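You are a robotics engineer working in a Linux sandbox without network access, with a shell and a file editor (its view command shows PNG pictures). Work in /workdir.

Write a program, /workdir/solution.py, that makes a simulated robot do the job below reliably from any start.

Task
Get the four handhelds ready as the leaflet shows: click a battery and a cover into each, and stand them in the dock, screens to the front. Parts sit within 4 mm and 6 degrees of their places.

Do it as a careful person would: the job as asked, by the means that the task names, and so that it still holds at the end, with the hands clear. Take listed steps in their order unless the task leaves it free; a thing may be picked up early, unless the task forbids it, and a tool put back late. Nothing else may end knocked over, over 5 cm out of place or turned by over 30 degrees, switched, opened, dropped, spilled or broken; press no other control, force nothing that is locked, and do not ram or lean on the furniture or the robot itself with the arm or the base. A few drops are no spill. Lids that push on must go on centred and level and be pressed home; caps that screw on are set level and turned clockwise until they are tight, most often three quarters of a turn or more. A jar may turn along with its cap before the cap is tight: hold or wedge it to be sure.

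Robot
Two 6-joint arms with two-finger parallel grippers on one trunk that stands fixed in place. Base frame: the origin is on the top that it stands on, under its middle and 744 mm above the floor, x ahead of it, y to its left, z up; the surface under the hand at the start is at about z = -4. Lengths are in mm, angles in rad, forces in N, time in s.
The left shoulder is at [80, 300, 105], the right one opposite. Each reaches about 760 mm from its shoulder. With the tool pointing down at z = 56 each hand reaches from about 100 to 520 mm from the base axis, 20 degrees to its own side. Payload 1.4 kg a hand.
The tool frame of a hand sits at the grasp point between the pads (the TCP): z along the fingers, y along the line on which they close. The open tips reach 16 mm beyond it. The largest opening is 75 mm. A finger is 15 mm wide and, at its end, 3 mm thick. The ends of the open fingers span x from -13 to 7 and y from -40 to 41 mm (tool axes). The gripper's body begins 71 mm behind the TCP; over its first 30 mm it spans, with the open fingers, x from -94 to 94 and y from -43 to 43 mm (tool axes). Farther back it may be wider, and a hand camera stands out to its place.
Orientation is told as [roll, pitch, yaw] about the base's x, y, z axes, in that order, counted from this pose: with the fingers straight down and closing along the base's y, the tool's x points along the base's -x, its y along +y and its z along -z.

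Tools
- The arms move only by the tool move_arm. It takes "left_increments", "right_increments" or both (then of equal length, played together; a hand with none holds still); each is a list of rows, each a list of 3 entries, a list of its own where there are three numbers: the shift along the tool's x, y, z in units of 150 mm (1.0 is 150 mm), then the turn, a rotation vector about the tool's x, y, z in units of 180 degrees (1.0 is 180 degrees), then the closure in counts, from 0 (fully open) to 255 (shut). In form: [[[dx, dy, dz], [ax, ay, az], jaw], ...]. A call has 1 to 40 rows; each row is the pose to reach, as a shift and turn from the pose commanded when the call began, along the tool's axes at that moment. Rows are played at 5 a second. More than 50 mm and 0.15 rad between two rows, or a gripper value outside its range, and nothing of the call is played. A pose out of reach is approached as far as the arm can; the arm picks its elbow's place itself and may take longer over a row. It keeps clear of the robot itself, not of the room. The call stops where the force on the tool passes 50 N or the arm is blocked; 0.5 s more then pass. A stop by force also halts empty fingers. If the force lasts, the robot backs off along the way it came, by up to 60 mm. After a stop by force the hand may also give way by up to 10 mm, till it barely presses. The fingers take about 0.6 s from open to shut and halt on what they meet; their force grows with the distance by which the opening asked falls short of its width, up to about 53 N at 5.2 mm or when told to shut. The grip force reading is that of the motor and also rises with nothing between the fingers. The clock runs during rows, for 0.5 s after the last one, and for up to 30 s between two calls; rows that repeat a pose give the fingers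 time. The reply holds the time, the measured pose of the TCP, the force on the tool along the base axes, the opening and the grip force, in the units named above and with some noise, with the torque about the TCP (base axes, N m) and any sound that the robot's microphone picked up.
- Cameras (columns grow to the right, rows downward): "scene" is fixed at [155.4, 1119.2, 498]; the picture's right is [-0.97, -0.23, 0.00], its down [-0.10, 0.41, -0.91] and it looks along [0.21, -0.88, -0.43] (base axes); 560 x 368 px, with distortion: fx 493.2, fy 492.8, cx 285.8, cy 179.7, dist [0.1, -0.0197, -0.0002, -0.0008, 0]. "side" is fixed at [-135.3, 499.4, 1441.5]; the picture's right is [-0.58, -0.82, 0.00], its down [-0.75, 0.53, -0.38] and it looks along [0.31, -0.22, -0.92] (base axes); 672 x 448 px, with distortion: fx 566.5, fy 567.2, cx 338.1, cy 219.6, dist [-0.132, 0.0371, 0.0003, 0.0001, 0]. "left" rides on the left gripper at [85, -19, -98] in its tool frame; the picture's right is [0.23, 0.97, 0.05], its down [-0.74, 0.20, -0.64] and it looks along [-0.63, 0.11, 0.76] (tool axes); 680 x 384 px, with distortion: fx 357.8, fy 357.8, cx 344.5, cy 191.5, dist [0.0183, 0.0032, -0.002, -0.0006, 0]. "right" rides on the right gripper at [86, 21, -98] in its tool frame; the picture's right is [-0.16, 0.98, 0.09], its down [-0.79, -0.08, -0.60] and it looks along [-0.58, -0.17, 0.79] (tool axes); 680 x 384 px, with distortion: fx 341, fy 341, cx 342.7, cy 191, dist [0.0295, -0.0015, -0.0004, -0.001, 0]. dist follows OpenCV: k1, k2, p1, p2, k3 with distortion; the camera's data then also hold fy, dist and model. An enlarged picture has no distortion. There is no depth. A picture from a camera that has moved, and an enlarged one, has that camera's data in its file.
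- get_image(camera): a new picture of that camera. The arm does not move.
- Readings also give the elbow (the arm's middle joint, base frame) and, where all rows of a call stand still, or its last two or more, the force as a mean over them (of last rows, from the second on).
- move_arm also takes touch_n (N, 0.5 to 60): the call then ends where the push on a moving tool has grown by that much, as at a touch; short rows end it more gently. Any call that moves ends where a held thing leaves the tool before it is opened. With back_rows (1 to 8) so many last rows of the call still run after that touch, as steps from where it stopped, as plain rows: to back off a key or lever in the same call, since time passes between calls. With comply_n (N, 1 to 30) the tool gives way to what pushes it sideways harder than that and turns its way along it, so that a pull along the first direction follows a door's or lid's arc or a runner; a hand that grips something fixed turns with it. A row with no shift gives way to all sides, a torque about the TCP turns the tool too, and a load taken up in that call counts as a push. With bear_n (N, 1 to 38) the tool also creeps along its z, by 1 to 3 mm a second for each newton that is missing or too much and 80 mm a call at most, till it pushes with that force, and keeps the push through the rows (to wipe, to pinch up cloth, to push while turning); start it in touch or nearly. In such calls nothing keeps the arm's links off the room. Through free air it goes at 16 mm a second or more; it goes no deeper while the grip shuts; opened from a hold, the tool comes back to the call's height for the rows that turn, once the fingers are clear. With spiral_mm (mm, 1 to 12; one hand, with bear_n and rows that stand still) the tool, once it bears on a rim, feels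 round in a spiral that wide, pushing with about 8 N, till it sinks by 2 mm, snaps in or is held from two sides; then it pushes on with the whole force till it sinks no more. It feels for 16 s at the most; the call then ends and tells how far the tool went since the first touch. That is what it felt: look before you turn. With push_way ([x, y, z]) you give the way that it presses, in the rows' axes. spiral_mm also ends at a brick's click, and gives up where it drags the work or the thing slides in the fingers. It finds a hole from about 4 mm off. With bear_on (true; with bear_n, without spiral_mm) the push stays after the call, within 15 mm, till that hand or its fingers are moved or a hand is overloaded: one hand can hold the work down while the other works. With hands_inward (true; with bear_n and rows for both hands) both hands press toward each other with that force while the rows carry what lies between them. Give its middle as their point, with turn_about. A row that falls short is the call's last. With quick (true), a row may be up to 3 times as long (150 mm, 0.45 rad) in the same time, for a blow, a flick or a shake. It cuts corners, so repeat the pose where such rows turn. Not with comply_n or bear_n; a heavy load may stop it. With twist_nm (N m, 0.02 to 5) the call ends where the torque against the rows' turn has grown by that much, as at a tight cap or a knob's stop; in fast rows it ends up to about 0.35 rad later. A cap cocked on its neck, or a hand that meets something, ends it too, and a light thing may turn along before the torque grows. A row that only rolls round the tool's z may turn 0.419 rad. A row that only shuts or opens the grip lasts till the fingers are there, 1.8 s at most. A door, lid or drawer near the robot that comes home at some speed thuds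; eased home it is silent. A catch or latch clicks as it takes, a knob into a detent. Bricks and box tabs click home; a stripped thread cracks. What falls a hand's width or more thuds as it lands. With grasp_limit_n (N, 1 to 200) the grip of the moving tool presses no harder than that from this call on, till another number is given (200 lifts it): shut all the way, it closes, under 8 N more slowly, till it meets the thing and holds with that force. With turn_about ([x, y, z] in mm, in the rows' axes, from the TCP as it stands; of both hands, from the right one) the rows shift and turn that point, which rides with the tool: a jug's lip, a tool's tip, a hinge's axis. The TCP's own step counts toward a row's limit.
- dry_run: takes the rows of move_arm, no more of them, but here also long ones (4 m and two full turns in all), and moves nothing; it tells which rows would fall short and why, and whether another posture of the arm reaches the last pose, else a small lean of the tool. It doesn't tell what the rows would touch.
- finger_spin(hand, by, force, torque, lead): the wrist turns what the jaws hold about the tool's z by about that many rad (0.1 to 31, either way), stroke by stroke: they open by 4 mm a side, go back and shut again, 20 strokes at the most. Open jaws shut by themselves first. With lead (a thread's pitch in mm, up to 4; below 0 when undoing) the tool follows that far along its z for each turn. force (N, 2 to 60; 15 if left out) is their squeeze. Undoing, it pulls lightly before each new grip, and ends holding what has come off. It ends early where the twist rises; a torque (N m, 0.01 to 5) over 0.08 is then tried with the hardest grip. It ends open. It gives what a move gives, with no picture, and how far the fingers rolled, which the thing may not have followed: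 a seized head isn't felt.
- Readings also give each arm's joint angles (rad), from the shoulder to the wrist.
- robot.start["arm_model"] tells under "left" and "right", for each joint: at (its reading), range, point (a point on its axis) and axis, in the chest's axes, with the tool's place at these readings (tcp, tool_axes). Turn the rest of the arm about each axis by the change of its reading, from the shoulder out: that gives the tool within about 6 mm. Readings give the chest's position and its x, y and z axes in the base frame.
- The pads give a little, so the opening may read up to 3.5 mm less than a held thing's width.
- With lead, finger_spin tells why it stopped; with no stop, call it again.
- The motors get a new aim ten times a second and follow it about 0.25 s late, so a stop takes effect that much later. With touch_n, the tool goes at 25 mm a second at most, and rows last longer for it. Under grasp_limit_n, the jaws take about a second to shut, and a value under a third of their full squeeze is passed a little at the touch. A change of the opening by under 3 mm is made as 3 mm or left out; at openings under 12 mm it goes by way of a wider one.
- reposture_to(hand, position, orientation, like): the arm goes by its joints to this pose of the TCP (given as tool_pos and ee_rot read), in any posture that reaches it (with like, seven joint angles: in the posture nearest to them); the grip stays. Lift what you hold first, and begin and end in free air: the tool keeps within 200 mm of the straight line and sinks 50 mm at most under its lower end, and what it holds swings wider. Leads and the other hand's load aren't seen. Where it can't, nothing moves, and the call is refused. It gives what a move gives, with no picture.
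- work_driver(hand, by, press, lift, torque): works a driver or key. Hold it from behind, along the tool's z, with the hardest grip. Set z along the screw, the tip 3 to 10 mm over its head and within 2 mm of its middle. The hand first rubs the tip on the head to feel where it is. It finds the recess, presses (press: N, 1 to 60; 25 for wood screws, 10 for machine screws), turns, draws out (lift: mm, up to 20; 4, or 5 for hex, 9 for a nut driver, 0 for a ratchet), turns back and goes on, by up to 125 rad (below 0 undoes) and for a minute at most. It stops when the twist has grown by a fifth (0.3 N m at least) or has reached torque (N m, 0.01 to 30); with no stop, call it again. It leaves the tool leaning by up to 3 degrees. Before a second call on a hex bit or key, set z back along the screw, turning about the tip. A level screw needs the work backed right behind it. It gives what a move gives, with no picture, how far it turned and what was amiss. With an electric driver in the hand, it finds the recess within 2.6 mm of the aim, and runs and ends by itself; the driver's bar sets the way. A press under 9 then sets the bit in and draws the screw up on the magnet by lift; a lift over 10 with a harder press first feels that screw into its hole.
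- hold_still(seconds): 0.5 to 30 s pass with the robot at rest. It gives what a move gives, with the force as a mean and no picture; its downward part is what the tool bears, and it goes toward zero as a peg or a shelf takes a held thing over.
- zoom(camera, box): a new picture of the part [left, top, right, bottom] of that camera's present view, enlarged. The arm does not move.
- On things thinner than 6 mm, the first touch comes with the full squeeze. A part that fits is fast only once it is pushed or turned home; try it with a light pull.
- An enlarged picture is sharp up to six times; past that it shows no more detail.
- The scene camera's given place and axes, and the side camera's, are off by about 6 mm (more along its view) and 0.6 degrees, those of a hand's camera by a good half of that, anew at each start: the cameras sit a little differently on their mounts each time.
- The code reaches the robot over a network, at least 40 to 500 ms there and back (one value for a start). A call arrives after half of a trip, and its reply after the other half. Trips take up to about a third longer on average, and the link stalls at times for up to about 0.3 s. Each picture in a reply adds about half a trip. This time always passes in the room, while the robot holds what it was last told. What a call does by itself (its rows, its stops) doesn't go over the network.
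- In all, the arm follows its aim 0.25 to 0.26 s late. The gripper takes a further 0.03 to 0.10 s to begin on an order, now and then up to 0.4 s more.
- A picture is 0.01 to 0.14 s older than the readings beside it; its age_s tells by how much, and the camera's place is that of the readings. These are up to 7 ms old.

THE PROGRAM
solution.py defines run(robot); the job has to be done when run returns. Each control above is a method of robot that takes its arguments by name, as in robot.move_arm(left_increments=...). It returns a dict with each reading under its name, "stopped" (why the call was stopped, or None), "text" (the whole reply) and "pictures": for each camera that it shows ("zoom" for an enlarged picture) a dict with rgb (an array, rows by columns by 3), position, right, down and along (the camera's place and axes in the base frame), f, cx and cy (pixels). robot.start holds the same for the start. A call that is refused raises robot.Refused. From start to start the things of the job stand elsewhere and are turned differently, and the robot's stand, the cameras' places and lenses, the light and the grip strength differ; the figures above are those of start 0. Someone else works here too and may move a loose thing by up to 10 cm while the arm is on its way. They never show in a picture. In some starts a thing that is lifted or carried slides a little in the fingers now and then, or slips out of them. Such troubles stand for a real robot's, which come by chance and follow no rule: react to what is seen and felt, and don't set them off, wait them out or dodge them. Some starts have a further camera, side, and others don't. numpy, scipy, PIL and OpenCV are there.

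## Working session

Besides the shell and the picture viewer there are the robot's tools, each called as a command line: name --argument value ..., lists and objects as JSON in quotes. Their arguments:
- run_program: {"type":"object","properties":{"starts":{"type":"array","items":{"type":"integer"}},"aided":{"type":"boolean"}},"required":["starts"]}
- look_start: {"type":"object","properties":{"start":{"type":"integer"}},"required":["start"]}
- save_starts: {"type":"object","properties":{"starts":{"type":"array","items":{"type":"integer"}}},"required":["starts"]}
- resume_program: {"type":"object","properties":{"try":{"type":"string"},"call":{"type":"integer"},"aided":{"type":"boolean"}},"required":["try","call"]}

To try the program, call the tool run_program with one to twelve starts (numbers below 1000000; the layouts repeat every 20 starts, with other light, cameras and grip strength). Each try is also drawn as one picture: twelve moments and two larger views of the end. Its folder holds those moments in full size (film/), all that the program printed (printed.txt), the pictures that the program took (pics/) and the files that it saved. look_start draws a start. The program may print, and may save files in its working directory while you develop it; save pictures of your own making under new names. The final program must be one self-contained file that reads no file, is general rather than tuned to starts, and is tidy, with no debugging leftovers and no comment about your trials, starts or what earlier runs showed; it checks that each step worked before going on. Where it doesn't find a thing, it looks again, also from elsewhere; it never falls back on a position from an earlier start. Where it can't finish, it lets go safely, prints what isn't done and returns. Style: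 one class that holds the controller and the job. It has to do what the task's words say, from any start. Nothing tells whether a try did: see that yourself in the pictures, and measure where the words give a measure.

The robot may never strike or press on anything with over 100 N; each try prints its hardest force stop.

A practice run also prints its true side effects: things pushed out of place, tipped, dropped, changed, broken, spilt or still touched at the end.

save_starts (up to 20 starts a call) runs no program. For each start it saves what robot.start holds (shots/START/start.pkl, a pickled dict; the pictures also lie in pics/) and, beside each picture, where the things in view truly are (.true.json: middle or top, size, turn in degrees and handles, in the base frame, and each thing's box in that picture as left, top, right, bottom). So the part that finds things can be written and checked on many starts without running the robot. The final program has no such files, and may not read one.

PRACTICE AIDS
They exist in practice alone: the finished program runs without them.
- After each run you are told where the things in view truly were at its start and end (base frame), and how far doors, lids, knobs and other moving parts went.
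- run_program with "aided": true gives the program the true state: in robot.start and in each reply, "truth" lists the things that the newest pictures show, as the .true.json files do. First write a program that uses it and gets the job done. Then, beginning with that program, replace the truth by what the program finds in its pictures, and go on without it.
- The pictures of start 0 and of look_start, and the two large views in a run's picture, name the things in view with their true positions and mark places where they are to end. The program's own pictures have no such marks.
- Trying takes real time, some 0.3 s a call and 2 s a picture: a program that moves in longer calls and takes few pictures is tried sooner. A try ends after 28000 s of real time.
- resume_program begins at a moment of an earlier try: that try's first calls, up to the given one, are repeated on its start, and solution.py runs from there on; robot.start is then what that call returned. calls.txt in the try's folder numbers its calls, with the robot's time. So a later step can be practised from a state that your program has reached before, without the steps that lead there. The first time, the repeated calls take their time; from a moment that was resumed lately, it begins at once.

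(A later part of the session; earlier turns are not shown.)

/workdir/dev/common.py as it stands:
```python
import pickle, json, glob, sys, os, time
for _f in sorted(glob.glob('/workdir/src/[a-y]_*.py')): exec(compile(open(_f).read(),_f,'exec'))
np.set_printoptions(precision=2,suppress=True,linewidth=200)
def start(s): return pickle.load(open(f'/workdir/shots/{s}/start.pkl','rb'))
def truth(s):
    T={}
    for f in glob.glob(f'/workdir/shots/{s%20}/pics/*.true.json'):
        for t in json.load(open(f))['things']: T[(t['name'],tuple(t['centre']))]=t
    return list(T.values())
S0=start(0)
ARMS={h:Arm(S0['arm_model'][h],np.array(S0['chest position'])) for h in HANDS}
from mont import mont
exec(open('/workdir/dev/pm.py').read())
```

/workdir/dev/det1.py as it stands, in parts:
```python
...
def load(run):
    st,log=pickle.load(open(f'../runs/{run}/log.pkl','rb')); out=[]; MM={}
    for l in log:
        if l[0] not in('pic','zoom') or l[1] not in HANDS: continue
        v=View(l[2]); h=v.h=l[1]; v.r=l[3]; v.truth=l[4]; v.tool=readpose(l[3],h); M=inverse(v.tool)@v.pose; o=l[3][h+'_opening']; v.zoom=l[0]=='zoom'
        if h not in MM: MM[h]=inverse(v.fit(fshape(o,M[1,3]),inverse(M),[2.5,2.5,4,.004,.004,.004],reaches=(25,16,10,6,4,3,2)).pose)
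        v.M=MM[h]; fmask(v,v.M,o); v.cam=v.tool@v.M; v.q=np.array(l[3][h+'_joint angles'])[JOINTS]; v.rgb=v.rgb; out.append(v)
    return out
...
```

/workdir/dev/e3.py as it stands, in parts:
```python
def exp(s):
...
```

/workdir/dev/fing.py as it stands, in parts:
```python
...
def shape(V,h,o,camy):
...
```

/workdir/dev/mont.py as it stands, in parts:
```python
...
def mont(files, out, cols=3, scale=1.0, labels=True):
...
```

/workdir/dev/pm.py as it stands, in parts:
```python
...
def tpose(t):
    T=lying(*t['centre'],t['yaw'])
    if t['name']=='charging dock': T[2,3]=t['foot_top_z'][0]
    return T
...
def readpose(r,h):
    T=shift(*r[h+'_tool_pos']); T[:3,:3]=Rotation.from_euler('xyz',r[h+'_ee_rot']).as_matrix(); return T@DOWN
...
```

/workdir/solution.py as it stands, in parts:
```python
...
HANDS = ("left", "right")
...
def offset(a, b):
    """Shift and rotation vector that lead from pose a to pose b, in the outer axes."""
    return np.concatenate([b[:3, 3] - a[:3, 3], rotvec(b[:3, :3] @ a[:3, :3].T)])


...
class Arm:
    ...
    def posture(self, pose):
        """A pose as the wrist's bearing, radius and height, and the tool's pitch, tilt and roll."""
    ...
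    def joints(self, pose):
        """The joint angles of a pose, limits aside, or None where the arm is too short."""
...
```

```bash
cd /workdir && mkdir -p old && cp -r src old/src_v0 && sed -i 's#/workdir/src/#/workdir/old/src_v0/#' dev/common.py && rm src/* && cat > src/a_geom.py <<'E'
"""Click a battery and a cover into each of four handhelds and stand them in their dock.

The hand cameras fit edge models of the things to their pictures. One Kalman filter takes all
these fits, and so learns where the things are and how far each arm truly is from its readings.
"""
import itertools
import math
from types import SimpleNamespace

import cv2
import numpy as np
from scipy import linalg, ndimage
from scipy.spatial.transform import Rotation

EYE = np.eye(3)
DOWN = np.diag([-1.0, 1.0, -1.0, 1.0])  # the tool pointing down, closing along y


# ---------------------------------------------------------------- poses (4 x 4, mm)

def shift(x=0.0, y=0.0, z=0.0):
    pose = np.eye(4)
    pose[:3, 3] = x, y, z
    return pose


def turn(x=0.0, y=0.0, z=0.0):
    """The turn by a rotation vector in degrees."""
    return nudge((0.0, 0.0, 0.0, math.radians(x), math.radians(y), math.radians(z)))


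def nudge(v):
    """The pose of a shift (mm) and a rotation vector (rad)."""
    pose = np.eye(4)
    pose[:3, :3] = cv2.Rodrigues(np.array(v[3:6], float))[0]
    pose[:3, 3] = v[:3]
    return pose


def lying(x, y, z, yaw):
    return shift(x, y, z) @ turn(z=yaw)


def inverse(pose):
    out = np.eye(4)
    out[:3, :3] = pose[:3, :3].T
    out[:3, 3] = -pose[:3, :3].T @ pose[:3, 3]
    return out


def scaled(pose, factor):
    out = pose.copy()
    out[:3, 3] *= factor
    return out


def apply(pose, points):
    return np.asarray(points, float) @ pose[:3, :3].T + pose[:3, 3]


def rotvec(m):
    v = 0.5 * np.array([m[2, 1] - m[1, 2], m[0, 2] - m[2, 0], m[1, 0] - m[0, 1]])
    sine, cosine = math.sqrt(v @ v), 0.5 * (m[0, 0] + m[1, 1] + m[2, 2] - 1)
    if cosine < -0.9:
        return Rotation.from_matrix(m[:3, :3]).as_rotvec()
    return v if sine < 1e-9 else v * (math.atan2(sine, cosine) / sine)


def between(a, b):
    """The nudge that leads from pose a to pose b, in the axes of a."""
    step = inverse(a) @ b
    return np.concatenate([step[:3, 3], rotvec(step)])


def gap(a, b):
    """Distance (mm) and angle (degrees) between two poses."""
    v = between(a, b)
    return np.linalg.norm(v[:3]), math.degrees(np.linalg.norm(v[3:]))


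def heading(pose):
    return math.degrees(math.atan2(pose[1, 0], pose[0, 0]))


def lean(pose):
    return math.degrees(math.acos(np.clip(pose[2, 2], -1, 1)))


def adjoint(pose):
    """The matrix that takes a nudge of a pose to the same motion about the outer frame."""
    out = np.kron(np.eye(2), pose[:3, :3])
    out[:3, 3:] = np.cross(pose[:3, 3], pose[:3, :3].T).T
    return out


def spread(mm, degrees):
    """Standard deviations for a nudge."""
    return np.concatenate([np.ones(3) * mm, np.ones(3) * np.radians(degrees)])
E
cat > src/b_arm.py <<'E'


# ---------------------------------------------------------------- kinematics

JOINTS = [0, 1, 3, 4, 5, 6]  # the third reading belongs to no joint
SQUARE = np.array([0, 0, np.pi / 2, np.pi / 2, np.pi / 2, 0])  # upper arm up, tool down


def make_arm(model, chest):
    """An arm of a yaw joint, three parallel joints, a side tilt and a roll, told from its foot."""
    points, axes = np.array(model["point"], float)[JOINTS] + chest, np.array(model["axis"], float)[JOINTS]
    foot = points[0] * (1, 1, 0)
    arm = SimpleNamespace(foot=shift(*foot), points=points - foot, axes=axes / np.linalg.norm(axes, axis=1)[:, None],
                          at=np.array(model["at"], float)[JOINTS], limits=np.array(model["range"], float)[JOINTS],
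                          tool=shift(*(np.array(model["tcp"]) + chest - foot)))
    arm.tool[:3, :3] = Rotation.from_matrix(np.array(model["tool_axes"]).T).as_matrix()
    arm.tool, arm.points, arm.axes = chain(arm, SQUARE)
    arm.at, p = SQUARE, arm.points
    arm.sense = np.sign([arm.axes[0, 2], arm.axes[4, 0], arm.axes[5, 2]])
    arm.wrist = apply(inverse(arm.tool), [p[5, 0], p[5, 1], p[4, 2]])
    arm.shoulder = p[1, [0, 2]]
    arm.upper = p[2, 2] - p[1, 2]
    arm.fore = math.hypot(p[3, 0] - p[2, 0], p[3, 2] - p[2, 2])
    arm.crook = math.atan2(p[3, 2] - p[2, 2], p[3, 0] - p[2, 0])
    arm.neck = p[3, 2] - p[4, 2]
    return arm


def chain(arm, q):
    """The tool's pose, and a point and the direction of each joint's axis."""
    rot, pos = np.eye(3), np.zeros(3)
    points, axes = np.empty((6, 3)), np.empty((6, 3))
    for i in range(6):
        points[i], axes[i] = rot @ arm.points[i] + pos, rot @ arm.axes[i]
        rot = rot @ cv2.Rodrigues(arm.axes[i] * (q[i] - arm.at[i]))[0]
        pos = points[i] - rot @ arm.points[i]
    pose = shift(*pos)
    pose[:3, :3] = rot
    return pose @ arm.tool, points, axes


def posture_of(arm, pose):
    """A pose as the wrist's bearing, radius and height, and the tool's pitch, tilt and roll."""
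    x, y, height = apply(pose, arm.wrist)
    bearing = math.atan2(y, x)
    c, s = math.cos(bearing), math.sin(bearing)
    m = np.array([[c, s, 0], [-s, c, 0], [0, 0, 1]]) @ pose[:3, :3] @ DOWN[:3, :3]
    return np.array([bearing, math.hypot(x, y), height, math.atan2(m[0, 2], m[2, 2]),
                     -math.asin(max(-1.0, min(1.0, m[1, 2]))), math.atan2(m[1, 0], m[1, 1])])


def pose_of(arm, posture):
    bearing, _, _, pitch, tilt, roll = np.degrees(posture)
    return (turn(z=bearing) @ shift(posture[1], 0, posture[2]) @ turn(y=pitch) @ turn(x=tilt) @ turn(z=roll)
            @ DOWN @ shift(*-arm.wrist))


def joints_of(arm, pose):
    """The joint angles of a pose, limits aside; a pose that is too far away stretches the arm."""
    bearing, radius, height, pitch, tilt, roll = posture_of(arm, pose)
    out = radius + arm.neck * math.sin(pitch) - arm.shoulder[0]
    up = height + arm.neck * math.cos(pitch) - arm.shoulder[1]
    cosine = (out ** 2 + up ** 2 - arm.upper ** 2 - arm.fore ** 2) / (2 * arm.upper * arm.fore)
    bend = math.acos(max(-1.0, min(1.0, cosine)))
    first = math.atan2(out, up) - math.atan2(arm.fore * math.sin(bend), arm.upper + arm.fore * math.cos(bend))
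    second = bend + arm.crook
    return np.array([bearing * arm.sense[0], first, second, pitch + np.pi - first - second,
                     np.pi / 2 + tilt * arm.sense[1], roll * arm.sense[2]])


def slack(arm, q):
    """Degrees that the joint nearest to its end has left; below 0 out of reach."""
    return math.degrees(min((q - arm.limits[:, 0]).min(), (arm.limits[:, 1] - q).min(), q[2] - arm.crook - 0.25))
E
cat > src/c_shape.py <<'E'


# ---------------------------------------------------------------- shapes

LIGHT = np.array([0.33, 0.34, 0.33])  # colour contrasts: what grows towards the inside of an edge
ORANGE = np.array([1.0, -0.4, -0.6])
BLUE = np.array([-0.4, -0.6, 1.0])
GOLD = np.array([0.5, 0.5, 0.0])
GREEN = np.array([-0.5, 1.0, -0.2])


def rectangle(x0, x1, y0, y1):
    return [(x0, y0), (x1, y0), (x1, y1), (x0, y1)]


def disc(x, y, radius, corners=10):
    return [(x + radius * math.cos(a), y + radius * math.sin(a))
            for a in np.linspace(0, 2 * np.pi, corners, endpoint=False)]


def arrow(tail, neck, tip, shaft, barb):
    return [(-shaft, tail), (shaft, tail), (shaft, neck), (barb, neck), (0, tip), (-barb, neck), (-shaft, neck)]


def edge(a, b, face, flank, tint, rounding=0.0, weight=1.0, crease=0.0):
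    """An edge between two faces. It counts by `weight` as an outline or as a printed line (no
    flank), and by `crease` where both faces show."""
    return np.r_[a, b, face, flank, tint, rounding, weight, crease]


def printed(frame, polygon, tint, weight=1.0, sides=None):
    """The edges of a polygon that is printed, anticlockwise, on the xy plane of a frame."""
    corners = apply(frame, [(x, y, 0) for x, y in polygon])
    return [edge(corners[i], corners[(i + 1) % len(corners)], frame[:3, 2], np.zeros(3), tint, weight=weight)
            for i in sides or range(len(corners))]


def box(frame, half, tint, rounding, top=1.0, upright=1.0, bottom=1.0, crease=0.0):
    """The edges of a box, with a weight for those at its top, sides and bottom."""
    half, rot, edges = np.array(half, float), frame[:3, :3], []
    for along, first, second in ((0, 2, 1), (1, 2, 0), (2, 0, 1)):
        for s, t in itertools.product((1, -1), repeat=2):
            weight = upright if along == 2 else top if s > 0 else bottom
            middle, reach = (s * EYE[first] + t * EYE[second]) * half, EYE[along] * (half - rounding)
            if weight:
                edges.append(edge(apply(frame, middle - reach), apply(frame, middle + reach), s * rot[:, first],
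                                  t * rot[:, second], tint, rounding, weight, crease * (along != 2 and s > 0)))
    return edges


def make_shape(step, edges, blocks=()):
    """Points along the edges of a thing, and the blocks (frame, half size) by which it hides things."""
    rows = []
    for line in edges:
        a, way = line[:3], line[3:6] - line[:3]
        length = np.linalg.norm(way)
        count = max(1, int(length / step))
        rows += [np.r_[a + way * (i + 0.8) / (count + 0.6), way / length, line[6:]] for i in range(count)]
    point, along, face, flank, tint, rest = np.split(np.array(rows), 6, axis=1)
    return SimpleNamespace(step=step, point=point, along=along, face=face, flank=flank, tint=tint,
                           rounding=rest[:, 0], weight=rest[:, 1], crease=rest[:, 2],
                           blocks=[(frame, np.array(half, float)) for frame, half in blocks])


def facing(shape, eye):
    """The edge points that an eye sees: index, place, way to the inside and weight."""
    ray = eye - shape.point
    ray /= np.linalg.norm(ray, axis=1)[:, None]
    on_face, on_flank = (shape.face * ray).sum(1), (shape.flank * ray).sum(1)
    flat = ~shape.flank.any(1)
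    outline = ~flat & (on_face * on_flank < 0)
    weight = np.where(outline | flat & (on_face > 0.2), shape.weight,
                      shape.crease * ((on_face > 0.1) & (on_flank > 0)))
    both = shape.face + shape.flank
    out = np.where(outline[:, None], np.cross(shape.along, ray), both)
    out *= (np.sign((out * both).sum(1)) / (np.linalg.norm(out, axis=1) + 1e-9))[:, None]
    inside = np.where(flat[:, None], np.cross(shape.face, shape.along),
                      np.where(outline[:, None], -out, -shape.flank))
    point = shape.point + shape.rounding[:, None] * (out - both)
    index = np.flatnonzero(weight > 0)
    index = index[~hidden(eye, point[index], shape.blocks, -0.7)]
    return index, point[index], inside[index], weight[index]


def hidden(eye, points, blocks, margin):
    """Which points lie behind one of the blocks, grown by a margin."""
    out = np.zeros(len(points), bool)
    for frame, half in blocks:
        back = inverse(frame)
        start = apply(back, eye)
        ray = apply(back, points) - start + 1e-9
        a, b = (-half - margin - start) / ray, (half + margin - start) / ray
        enter, leave = np.minimum(a, b).max(1), np.maximum(a, b).min(1)
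        out |= (enter < leave) & (enter < 1) & (leave > 0)
    return out


def make_pattern(tint, cell, yaws, layers):
    """How a face looks in one colour contrast, at several turns: polygons with their values."""
    radius = np.linalg.norm(layers[0][0], axis=1).max()
    size, turns = 2 * int(radius / cell) + 3, []
    for yaw in yaws:
        canvas = np.zeros((4 * size, 4 * size, 2), np.float32)
        for polygon, value in layers:
            corners = np.array(polygon) @ turn(z=yaw)[:2, :2].T * 4 / cell + 2 * size - 0.5
            cv2.fillPoly(canvas, [np.rint(corners).astype(np.int32)], (value, 1))
        turns.append((yaw, *cv2.split(cv2.resize(canvas, (size, size), interpolation=cv2.INTER_AREA))))
    return SimpleNamespace(tint=tint, cell=cell, radius=radius, turns=turns)
E
cat > src/e_view.py <<'E'


# ---------------------------------------------------------------- pictures (poses in the camera's axes)

EDGE_NOISE = 0.7  # pixels


def camera_pose(picture):
    pose = shift(*picture["position"])
    axes = np.array([picture["right"], picture["down"], picture["along"]]).T
    pose[:3, :3] = Rotation.from_matrix(axes).as_matrix()
    return pose


def make_view(picture):
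    """A picture without its distortion, and which of its pixels are free to be used."""
    f, centre = picture["f"], np.array([picture["cx"], picture["cy"]])
    rgb = picture["rgb"].astype(np.float32)
    free = np.ones(rgb.shape[:2], np.uint8)
    if picture.get("dist") is not None:
        lens, ideal = (np.array([[f, 0, centre[0]], [0, fy, centre[1]], [0, 0, 1]]) for fy in (picture["fy"], f))
        maps = cv2.initUndistortRectifyMap(lens, np.array(picture["dist"], float), None, ideal,
                                           free.shape[::-1], cv2.CV_32FC1)
        rgb = cv2.remap(rgb, *maps, cv2.INTER_CUBIC, borderMode=cv2.BORDER_REPLICATE)
        free = cv2.remap(free, *maps, cv2.INTER_NEAREST)
    return SimpleNamespace(f=f, centre=centre, rgb=rgb, free=cv2.erode(free, np.ones((5, 5)), borderValue=0))


def project(view, points):
    return view.centre + view.f * points[..., :2] / np.maximum(points[..., 2:], 1.0)


def shows(view, points):
    """Which points fall on a free part of the picture."""
    u, v = np.rint(project(view, points)).astype(int).T
    height, width = view.free.shape
    ok = (points[:, 2] > 20) & (u >= 0) & (u < width) & (v >= 0) & (v < height)
    ok[ok] = view.free[v[ok], u[ok]] > 0
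    return ok


def leave_out(view, points, margin):
    """Leave out the part of the picture that a convex body covers."""
    points = points[points[:, 2] > 10]
    if len(points) > 2:
        hull = cv2.convexHull(np.rint(project(view, points)).astype(np.int32))
        cv2.fillConvexPoly(view.free, hull, 0)
        cv2.polylines(view.free, [hull], True, 0, 2 * margin)


def laid_on(view, plane, half, cell):
    """The picture laid onto a plane (rows along its y), and which cells of it are in view."""
    x, y = np.meshgrid(*(np.arange(-int(h / cell), int(h / cell) + 1) * cell for h in half))
    points = apply(plane, np.c_[x.ravel(), y.ravel(), np.zeros(x.size)])
    steep = np.abs(points @ plane[:3, 2]) > 0.33 * np.linalg.norm(points, axis=1)
    pixels = project(view, points).reshape(*x.shape, 2).astype(np.float32)
    smooth = cv2.GaussianBlur(view.rgb, (0, 0), 0.5 * cell)
    return cv2.remap(smooth, pixels, None, cv2.INTER_LINEAR), (shows(view, points) & steep).reshape(x.shape)


def candidates(view, pattern, plane, half, count):
    """The likeliest poses of a pattern on a plane, by masked correlation over all its turns."""
    cell = pattern.cell
    colour, seen = laid_on(view, plane, np.add(half, pattern.radius), cell)
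    seen = seen.astype(np.float32)
    value = (colour @ pattern.tint).astype(np.float32) * seen
    best, yaws = np.zeros_like(value), np.zeros_like(value)
    for yaw, ink, area in pattern.turns:
        n, t, tt, v, vv, tv = (cv2.filter2D(a, -1, b, borderType=cv2.BORDER_CONSTANT) for a, b in (
            (seen, area), (seen, ink), (seen, ink * ink), (value, area), (value * value, area), (value, ink)))
        n = np.maximum(n, 1)
        energy = np.maximum(tt - t * t / n, 0.02 * n) * np.maximum(vv - v * v / n, 60 * n)
        score = (tv - t * v / n) / np.sqrt(energy) * np.clip(2 * n / area.sum() - 0.5, 0, 1)
        yaws[score > best] = yaw
        best = np.maximum(best, score)
    found = []
    while len(found) < count and best.max() > 0.45:
        row, column = (int(i) for i in np.unravel_index(best.argmax(), best.shape))
        found.append(plane @ lying((column - best.shape[1] // 2) * cell, (row - best.shape[0] // 2) * cell,
                                   0, yaws[row, column]))
        cv2.circle(best, (column, row), int(30 / cell), 0, -1)
    return found


def edges_in(view, shape, pose, blocks=()):
    """The shape's edge points in view: index, place, pixel, normal to the inside and weight."""
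    index, point, inside, weight = facing(shape, inverse(pose)[:3, 3])
    point = apply(pose, point)
    ok = shows(view, point)
    if ok.any():
        ok &= ~hidden(np.zeros(3), point, blocks, 1.0)
    index, point, inside, weight = index[ok], point[ok], inside[ok], weight[ok]
    pixel = project(view, point)
    along = project(view, point + 0.1 * shape.along[index] @ pose[:3, :3].T) - pixel
    normal = along[:, ::-1] * (1, -1) / (np.linalg.norm(along, axis=1)[:, None] + 1e-12)
    inward = project(view, point + 0.1 * inside @ pose[:3, :3].T) - pixel
    normal *= np.sign((normal * inward).sum(1))[:, None]
    spacing = np.linalg.norm(along, axis=1) * 10 * shape.step
    return index, point, pixel, normal, weight * np.minimum(1, spacing / 5)


def match_edges(view, tint, pixel, normal, reach):
    """For each edge point, how far along its normal the picture has that edge, and how strong."""
    steps = np.arange(-2 * reach - 4, 2 * reach + 5) / 2
    line = pixel[:, None] + steps[:, None] * normal[:, None]
    side = 1.2 * normal[:, None, ::-1] * (1, -1)
    colour = sum(cv2.remap(view.rgb, (line + k * side).astype(np.float32), None, cv2.INTER_LINEAR,
                           borderMode=cv2.BORDER_REPLICATE) for k in (-1, 0, 1)) / 3
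    slope = ndimage.correlate1d(np.einsum("ijk,ik->ij", colour, tint), [-0.3, -0.45, 0, 0.45, 0.3], axis=1)
    steps, before, here, after = steps[3:-3], slope[:, 2:-4], slope[:, 3:-3], slope[:, 4:-2]
    merit = here * (here >= before) * (here > after) * np.exp(-(steps / (reach + 1)) ** 2)
    best = np.arange(len(merit)), merit.argmax(1)
    a, b, c = before[best], here[best], after[best]
    fine = np.clip(0.25 * (a - c) / np.minimum(a - 2 * b + c, -1e-6), -0.25, 0.25)
    return steps[best[1]] + fine, np.where(merit[best] > 0, b, 0)


def fit_shape(view, shape, guess, doubt, reaches, blocks=()):
    """Fit a shape to the picture's edges, from a guess that is good to the spread `doubt`.

    Gives the pose, its covariance, the amount of edges in view, the amount found (support),
    and their ratio (score)."""
    pose, prior = guess, np.diag(1 / doubt ** 2)
    for reach in reaches:
        index, point, pixel, normal, weight = edges_in(view, shape, pose, blocks)
        if len(index) < 12:
            return SimpleNamespace(pose=guess, amount=0.0, support=0.0, score=0.0)
        miss, strength = match_edges(view, shape.tint[index], pixel, normal, reach)
        trust = weight * np.clip((strength - 1.5) / 4, 0, 1)
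        pull = view.f / point[:, 2:] * np.c_[normal, -(normal * point[:, :2] / point[:, 2:]).sum(1)]
        rows = np.c_[pull @ pose[:3, :3], np.cross(point - pose[:3, 3], pull) @ pose[:3, :3]]
        back, left = between(pose, guess), miss
        for width in (0.8 * reach, 0.5 * reach, 0.3 * reach):
            share = trust / (1 + (left / width) ** 2) ** 2 / EDGE_NOISE ** 2
            information = rows.T @ (rows * share[:, None]) + prior
            step = np.linalg.solve(information, rows.T @ (share * miss) + prior @ back)
            left = miss - rows @ step
        pose = pose @ nudge(step)
    support = (trust * (np.abs(left) < 1)).sum()
    return SimpleNamespace(pose=pose, noise=np.linalg.inv(information), amount=weight.sum(), support=support,
                           score=support / weight.sum())
E
cd dev; export OMP_NUM_THREADS=1 OPENBLAS_NUM_THREADS=1; cat mont.py; python - <<'E'
from common import *
for t in truth(4): print(t)
for s in range(20):
    T=truth(s); d=[t for t in T if 'dock' in t['name']][0]; D=inverse(tpose(d))
    print(s,d['centre'][:2],d['yaw'],[tuple(apply(D,t['centre'])[:2].round().astype(int).tolist()) for t in T if t['name']=='handheld'])
E
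```

```text
import cv2, numpy as np, sys
def mont(files, out, cols=3, scale=1.0, labels=True):
    ims=[cv2.imread(f) if isinstance(f,str) else f for f in files]
    h=max(i.shape[0] for i in ims); w=max(i.shape[1] for i in ims)
    rows=(len(ims)+cols-1)//cols
    M=np.zeros((rows*h,cols*w,3),np.uint8)
    for k,i in enumerate(ims):
        r,c=divmod(k,cols); M[r*h:r*h+i.shape[0],c*w:c*w+i.shape[1]]=i
        if labels and isinstance(files[k],str): cv2.putText(M,'/'.join(files[k].split('/')[-3:]),(c*w+3,r*h+14),0,0.5,(0,255,255),1)
    if scale!=1: M=cv2.resize(M,None,fx=scale,fy=scale,interpolation=cv2.INTER_AREA if scale<1 else cv2.INTER_CUBIC)
    cv2.imwrite(out,M)
if __name__=='__main__':
    mont(sys.argv[4:],sys.argv[1],int(sys.argv[2]),float(sys.argv[3]))
{'name': 'charging dock', 'centre': [470.0, -53.0, 23.0], 'size': [352.0, 98.0, 60.0], 'yaw': -98.0, 'tilt': 0, 'foot_top_z': [-7.0, 53.0], 'box': [-22, 26, 99, 181]}
{'name': 'handheld', 'centre': [291.0, 94.0, 8.0], 'size': [53.0, 147.0, 22.0], 'yaw': 89.0, 'tilt': 0, 'foot_top_z': [-3.0, 19.0]}
{'name': 'handheld', 'centre': [282.0, 25.0, 8.0], 'size': [53.0, 147.0, 22.0], 'yaw': 85.0, 'tilt': 0, 'foot_top_z': [-3.0, 19.0]}
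{'name': 'handheld', 'centre': [274.0, -53.0, 8.0], 'size': [53.0, 147.0, 22.0], 'yaw': 84.0, 'tilt': 0, 'foot_top_z': [-3.0, 19.0]}
{'name': 'handheld', 'centre': [265.0, -130.0, 8.0], 'size': [53.0, 147.0, 22.0], 'yaw': 84.0, 'tilt': 0, 'foot_top_z': [-3.0, 19.0]}
{'name': 'battery', 'centre': [284.0, 330.0, 4.0], 'size': [36.0, 54.0, 14.0], 'yaw': 82.0, 'tilt': 0, 'foot_top_z': [-3.0, 11.0]}
{'name': 'battery cover', 'centre': [241.0, -269.0, 3.0], 'size': [47.0, 67.0, 11.0], 'yaw': 91.0, 'tilt': 0, 'foot_top_z': [-3.0, 8.0]}
{'name': 'battery', 'centre': [252.0, 266.0, 4.0], 'size': [36.0, 54.0, 14.0], 'yaw': -38.0, 'tilt': 0, 'foot_top_z': [-3.0, 11.0]}
{'name': 'battery cover', 'centre': [218.0, -338.0, 3.0], 'size': [47.0, 67.0, 11.0], 'yaw': 68.0, 'tilt': 0, 'foot_top_z': [-3.0, 8.0]}
{'name': 'battery', 'centre': [365.0, 310.0, 4.0], 'size': [36.0, 54.0, 14.0], 'yaw': 36.0, 'tilt': 0, 'foot_top_z': [-3.0, 11.0], 'box': [326, -3, 441, 51]}
{'name': 'battery cover', 'centre': [326.0, -284.0, 3.0], 'size': [47.0, 67.0, 11.0], 'yaw': 106.0, 'tilt': 0, 'foot_top_z': [-3.0, 8.0]}
{'name': 'battery', 'centre': [336.0, 241.0, 4.0], 'size': [36.0, 54.0, 14.0], 'yaw': -46.0, 'tilt': 0, 'foot_top_z': [-3.0, 11.0]}
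{'name': 'battery cover', 'centre': [313.0, -359.0, 3.0], 'size': [47.0, 67.0, 11.0], 'yaw': -83.0, 'tilt': 0, 'foot_top_z': [-3.0, 8.0]}
{'name': 'battery tray', 'centre': [312.0, 287.0, -2.0], 'size': [169.0, 180.0, 10.0], 'yaw': -106.0, 'tilt': 0, 'foot_top_z': [-7.0, 3.0], 'box': [213, -4, 483, 97]}
{'name': 'cover tray', 'centre': [277.0, -308.0, -2.0], 'size': [173.0, 193.0, 11.0], 'yaw': -101.0, 'tilt': 0, 'foot_top_z': [-7.0, 4.0]}
{'name': 'leaflet', 'centre': [626.0, 421.0, 125.0], 'size': [417.0, 191.0, 263.0], 'yaw': -88.0, 'tilt': 0, 'foot_top_z': [-7.0, 257.0], 'box': [160, 189, 681, 394]}
0 [443.0, 43.0] -95.0 [(-124, -176), (-34, -171), (64, -170), (134, -169)]
1 [481.0, 155.0] -96.0 [(-65, -205), (1, -204), (82, -193), (163, -180)]
2 [500.0, 92.0] -71.0 [(-160, -178), (-64, -205), (21, -223), (94, -242)]
3 [457.0, 53.0] -89.0 [(-147, -181), (-71, -185), (22, -184), (99, -193)]
4 [470.0, -53.0] -98.0 [(-121, -198), (-51, -197), (27, -194), (105, -192)]
5 [493.0, 42.0] -88.0 [(-158, -198), (-80, -190), (7, -194), (86, -188)]
6 [410.0, 54.0] -77.0 [(-188, -159), (-105, -178), (-22, -197), (61, -216)]
7 [453.0, -46.0] -93.0 [(-127, -201), (-39, -206), (35, -214), (119, -211)]
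8 [469.0, 51.0] -104.0 [(-150, -169), (-56, -164), (24, -174), (102, -174)]
9 [466.0, 44.0] -88.0 [(-169, -187), (-51, -173), (27, -170), (116, -166)]
10 [471.0, 98.0] -85.0 [(-144, -179), (-71, -196), (16, -187), (117, -213)]
11 [489.0, 5.0] -90.0 [(-121, -171), (-30, -162), (38, -165), (107, -165)]
12 [459.0, 13.0] -105.0 [(-94, -250), (-1, -225), (90, -201), (182, -177)]
13 [424.0, 186.0] -82.0 [(-133, -167), (-51, -167), (31, -161), (111, -167)]
14 [451.0, 0.0] -94.0 [(-119, -182), (-35, -178), (41, -179), (134, -169)]
15 [452.0, 75.0] -72.0 [(-167, -178), (-97, -199), (9, -224), (85, -246)]
16 [481.0, 128.0] -87.0 [(-140, -197), (-64, -204), (14, -211), (105, -212)]
17 [455.0, 42.0] -100.0 [(-88, -250), (-13, -215), (69, -190), (167, -157)]
18 [443.0, 184.0] -76.0 [(-137, -185), (-47, -191), (52, -198), (136, -200)]
19 [465.0, 7.0] -91.0 [(-142, -168), (-67, -194), (10, -200), (85, -224)]
```

```bash
cd /workdir/dev; export OMP_NUM_THREADS=1 OPENBLAS_NUM_THREADS=1; python - <<'E'
from common import *
st,log=pickle.load(open('../runs/006_start4/log.pkl','rb'))
h='left'; a=ARMS[h]; qp=a.joints(readpose(st,h))
for l in log:
    if l[0]=='move' and l[1]==h:
        T=readpose(l[3],h); q=a.joints(T)
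        print(np.degrees(q-qp).round().astype(int),np.degrees(q-a.joints(l[2])).round(2),offset(l[2],T)[:3].round(1),l[3][h+'_force']); qp=q
print(l[3]['text'])
E
```

```text
[ -1 -22  27  -5   0  -1] [-0.43  0.68  0.01 -0.58 -0.29  0.08] [ 2.8  0.9 -3.1] [3.8, -0.8, 0.6]
[ 30  -4  -6 -20   0   0] [-0.09 -0.22  0.37  0.29 -0.17 -0.1 ] [-2.2  1.4 -1.3] [-1.3, 1.3, -1.4]
[0 0 0 0 0 0] [ 0.05 -0.28  0.17  0.2  -0.07 -0.13] [-1.7  0.5  0.3] [-0.2, 1.0, -1.7]
[0 0 0 0 0 0] [-0.06 -0.26  0.15  0.2  -0.07 -0.12] [-1.3  1.   0.3] [-2.6, 0.9, -1.8]
[0 0 0 0 0 0] [-0.05 -0.28  0.14  0.23 -0.06 -0.11] [-1.4  1.   0.4] [0.0, 0.3, -1.0]
[ -5 -10  18  22   0   0] [ 0.08 -0.24 -0.18 -0.1   0.06 -0.13] [ 0.9 -0.4  1.2] [2.1, -1.1, 1.5]
[-50  -9   9   0   0   1] [ 0.43 -0.39  0.01  0.09  0.23  0.41] [-0.3 -0.9  0.8] [-1.5, 1.0, 0.1]
[35 -2  2  1  0  0] [ 0.12 -0.34  0.26 -0.25 -0.   -0.07] [-0.1 -0.2 -0.5] [1.6, 0.5, 0.9]
[ 45  29 -26  -2   0  54] [-0.27 -0.21  0.66 -0.47 -0.16 -0.78] [ 0.3  1.6 -1.8] [-2.5, 3.0, -1.7]
[ -25   18  -17   -2    0 -104] [-0.04  0.08  0.02 -0.11  0.16  0.27] [ 0.5  0.4 -0.5] [-5.2, 3.1, -1.6]
[15  5 -5  0  0 94] [-0.16  0.4  -0.63  0.27 -0.12 -0.56] [ 1.5 -0.1  0.2] [3.1, -2.7, 1.4]
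[-10   8 -15  -1   0  -9] [-0.23  0.31 -0.47  0.19  0.04  0.19] [ 1.9  0.8 -0.2] [-4.8, 3.7, -2.2]
[   0  -13   13    8   30 -115] [-0.08 -0.01  0.39 -0.51 -0.36  0.1 ] [ 0.2 -0.5 -2.4] [3.1, -3.2, -0.3]
[  0 -14  18  -4 -59 160] [ 0.06  0.14 -0.03  0.01  0.54 -0.06] [ 0.5  0.6 -1.7] [3.2, -1.5, 1.5]
[  5   6   2   4  29 -40] [-0.05 -0.1  -0.07 -0.38 -0.28  0.39] [ 1.  -1.9  0.2] [-0.2, 0.4, 1.5]
[  0  -3   8 -17   0   0] [-0.    0.24  0.37 -0.19 -0.13  0.28] [-1.1  0.2 -2.6] [1.2, -2.3, -0.2]
[  0   0   0   0   0 -80] [ 0.08  0.14  0.05 -0.1   0.07  0.27] [-0.2 -0.3 -0.9] [-0.2, 0.4, -0.8]
[-20 -10  14  -4   0  59] [ 0.1   0.05  0.03  0.06  0.07 -0.41] [-0.5  0.3 -0.3] [-1.1, -0.6, -0.9]
[-19  -4   7  -4   0 -19] [ 0.78 -0.02  0.33  0.1   0.39  0.95] [-2.2 -2.5 -1. ] [3.2, -0.7, -0.3]
[-1  0  0  0  0 89] [ 0.01  0.11  0.08 -0.08  0.11 -0.09] [-0.3  0.3 -0.9] [1.8, -0.5, 1.1]
[   0    0    0    0    0 -179] [ 0.03  0.28 -0.13 -0.03  0.29  0.53] [ 0.2  0.7 -0.4] [-3.1, -0.1, -0.4]
[-10 -11  -9  20   0  89] [ 0.12 -0.04  0.35 -0.43  0.11 -0.31] [ 0.4  0.2 -1.5] [0.5, -0.2, -1.8]
clock: 114.0
left_tool_pos: [233.7, 330.8, 138.2]
left_ee_rot: [0.002, -0.002, 0.167]
left_force: [0.8, -1.5, -1.4]
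left_wrist_torque: [0.03, -0.06, -0.04]
left_opening: 74.6
left_gripper_force: 0.1
left_joint angles: [-0.173, -0.197, 0.0, 1.951, 1.388, 1.573, -0.005]
left_elbow: [29.0, 294.9, 364.0]
right_tool_pos: [234.0, -331.1, 138.8]
right_ee_rot: [-0.003, -0.005, -0.168]
right_force: [0.1, 0.7, -1.7]
right_wrist_torque: [0.01, -0.03, 0.02]
right_opening: 74.9
right_gripper_force: 0.3
right_joint angles: [-0.173, -0.199, 0.0, 1.95, 1.388, 1.574, -0.007]
right_elbow: [28.0, -293.9, 364.0]
right joints allow a turn about the tool's z of: [2.269, -2.269]
chest position: [0.1, 0.0, 104.9]
chest axes: [[1.0, 0.0, 0.0], [0.0, 1.0, 0.0], [0.0, 0.0, 1.0]]
```

```bash
cd /workdir/dev; export OMP_NUM_THREADS=1 OPENBLAS_NUM_THREADS=1; ls ../runs/004_start3/pics | grep -v json | tr '\n' ' '; ls ../runs/005_start11/pics | grep -v json | tr '\n' ' '; ls ../runs/004_start3 ../runs/004_start3/film; python - <<'E'
from common import *
a=ARMS['left']; print(a.points,a.axes,a.wrist,a.upper,a.fore,a.neck,np.degrees(a.limits))
for run in ('004_start3','005_start11'):
    st,log=pickle.load(open(f'../runs/{run}/log.pkl','rb'))
    print([(i,l[1],l[5],l[2]['rgb'].shape,np.round(l[2]['position'])) for i,l in enumerate(log) if l[0]=='zoom' and l[1] not in HANDS])
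E
```

```text
000_left.png 000_right.png 000_scene.png 000_side.png 002_left.png 004_left.png 006_left.png 009_left.png 011_left.png 014_left.png 016_left.png 018_left.png 021_left.png 023_left.png 025_left.png 028_left.png 030_left.png 033_left.png 035_left.png 037_left.png 040_left.png 042_left.png 044_left.png 047_left.png 049_left.png 052_left.png 054_left.png 056_left.png 059_left.png 062_left.png 064_left.png 067_left.png 069_right.png 071_right.png 074_right.png 076_right.png 078_right.png 081_right.png 083_right.png 085_right.png 088_right.png 090_right.png 092_right.png 095_right.png 097_right.png 100_right.png 102_right.png 104_right.png 107_right.png 109_right.png 111_right.png 114_right.png 116_right.png 119_right.png 121_right.png 123_right.png 126_right.png 129_right.png 131_right.png 133_right.png 134_zoom.png 135_zoom.png 136_zoom.png 138_zoom.png 139_zoom.png 140_zoom.png 000_left.png 000_right.png 000_scene.png 000_side.png 003_left.png 004_zoom.png 007_left.png 008_zoom.png 010_left.png 011_zoom.png 013_left.png 014_zoom.png 017_left.png 018_zoom.png 020_left.png 021_zoom.png 025_left.png 026_zoom.png 031_right.png 032_zoom.png 034_right.png 035_zoom.png 038_right.png 039_zoom.png 041_right.png 042_zoom.png 046_right.png 047_zoom.png 049_right.png 051_zoom.png 053_right.png 054_zoom.png 058_zoom.png 059_zoom.png 062_zoom.png 063_zoom.png 066_zoom.png 067_zoom.png 069_zoom.png 070_zoom.png ../runs/004_start3:
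calls.txt
film
film.png
log.pkl
pics
printed.txt
solution.py

../runs/004_start3/film:
00_0s.png
01_10s.png
02_22s.png
03_35s.png
04_48s.png
05_62s.png
06_78s.png
07_90s.png
08_103s.png
09_116s.png
10_129s.png
11_137s.png
[[ 60.   300.    64.1 ]
 [ 80.   299.98 105.  ]
 [ 79.99 299.92 369.06]
 [324.95 299.93 429.02]
 [364.42 299.99 354.99]
 [325.01 300.   319.72]] [[ 0.  0. -1.]
 [-0.  1.  0.]
 [-0.  1.  0.]
 [-0.  1. -0.]
 [ 1.  0. -0.]
 [ 0.  0.  1.]] [ -44.01    0.02 -166.24] 264.06326266404824 252.19486508735739 74.02439847317015 [[-148.  173.]
 [ -88.  118.]
 [   2.  175.]
 [ -88.   88.]
 [   2.  178.]
 [-118.  118.]]
[(112, 'side', 'charging dock', (448, 672, 3), array([ 136., -161., 1107.])), (113, 'scene', 'charging dock', (369, 560, 3), array([-200.,  923.,  540.])), (114, 'side', 'handheld', (448, 672, 3), array([ 136., -161., 1107.])), (115, 'side', 'handheld', (448, 672, 3), array([ 136., -161., 1107.])), (116, 'side', 'handheld', (448, 672, 3), array([ 136., -161., 1107.])), (117, 'side', 'handheld', (448, 672, 3), array([ 136., -161., 1107.]))]
[(49, 'scene', 'grip', (369, 560, 3), array([  26., 1036.,  327.])), (50, 'scene', 'grip', (369, 560, 3), array([  26., 1036.,  327.])), (52, 'scene', 'grip', (369, 560, 3), array([  26., 1036.,  327.])), (53, 'scene', 'grip', (369, 560, 3), array([  26., 1036.,  327.])), (55, 'scene', 'grip', (369, 560, 3), array([  26., 1036.,  327.])), (56, 'scene', 'grip', (369, 560, 3), array([  26., 1036.,  327.])), (58, 'scene', 'grip', (369, 560, 3), array([  26., 1036.,  327.])), (59, 'scene', 'grip', (369, 560, 3), array([  26., 1036.,  327.]))]
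```

```bash
cd /workdir/dev; export OMP_NUM_THREADS=1 OPENBLAS_NUM_THREADS=1; cat > hm.py <<'E'
from common import *
st,log=pickle.load(open(f'../runs/005_start11/log.pkl','rb'))
ims=[]
B=[((-94,8),(-43,43),(-101,-71)),((-75,-13),(-31,31),(-195,-101)),((60,105),(-45,30),(-135,-85))]
for i in (49,50,52,53,55,56,58,59):
    l=log[i]; v=View(l[2]); o=np.clip(v.rgb,0,255).astype(np.uint8)[...,::-1].copy(); o=(255*(o/255.)**0.6).astype(np.uint8)
    for h in HANDS:
        T=inverse(v.pose)@readpose(l[3],h)
        for b in B:
            C=np.array(list(itertools.product(*b))); px=v.project(apply(T,C))
            for j in range(8):
                for k in (1,2,4):
                    if not j&k: cv2.line(o,tuple(px[j].astype(int)),tuple(px[j|k].astype(int)),(0,255,0),1)
    ims.append(o)
mont(ims,'m1.png',3,0.9)
E
python hm.py
```

```text
(no output)
```

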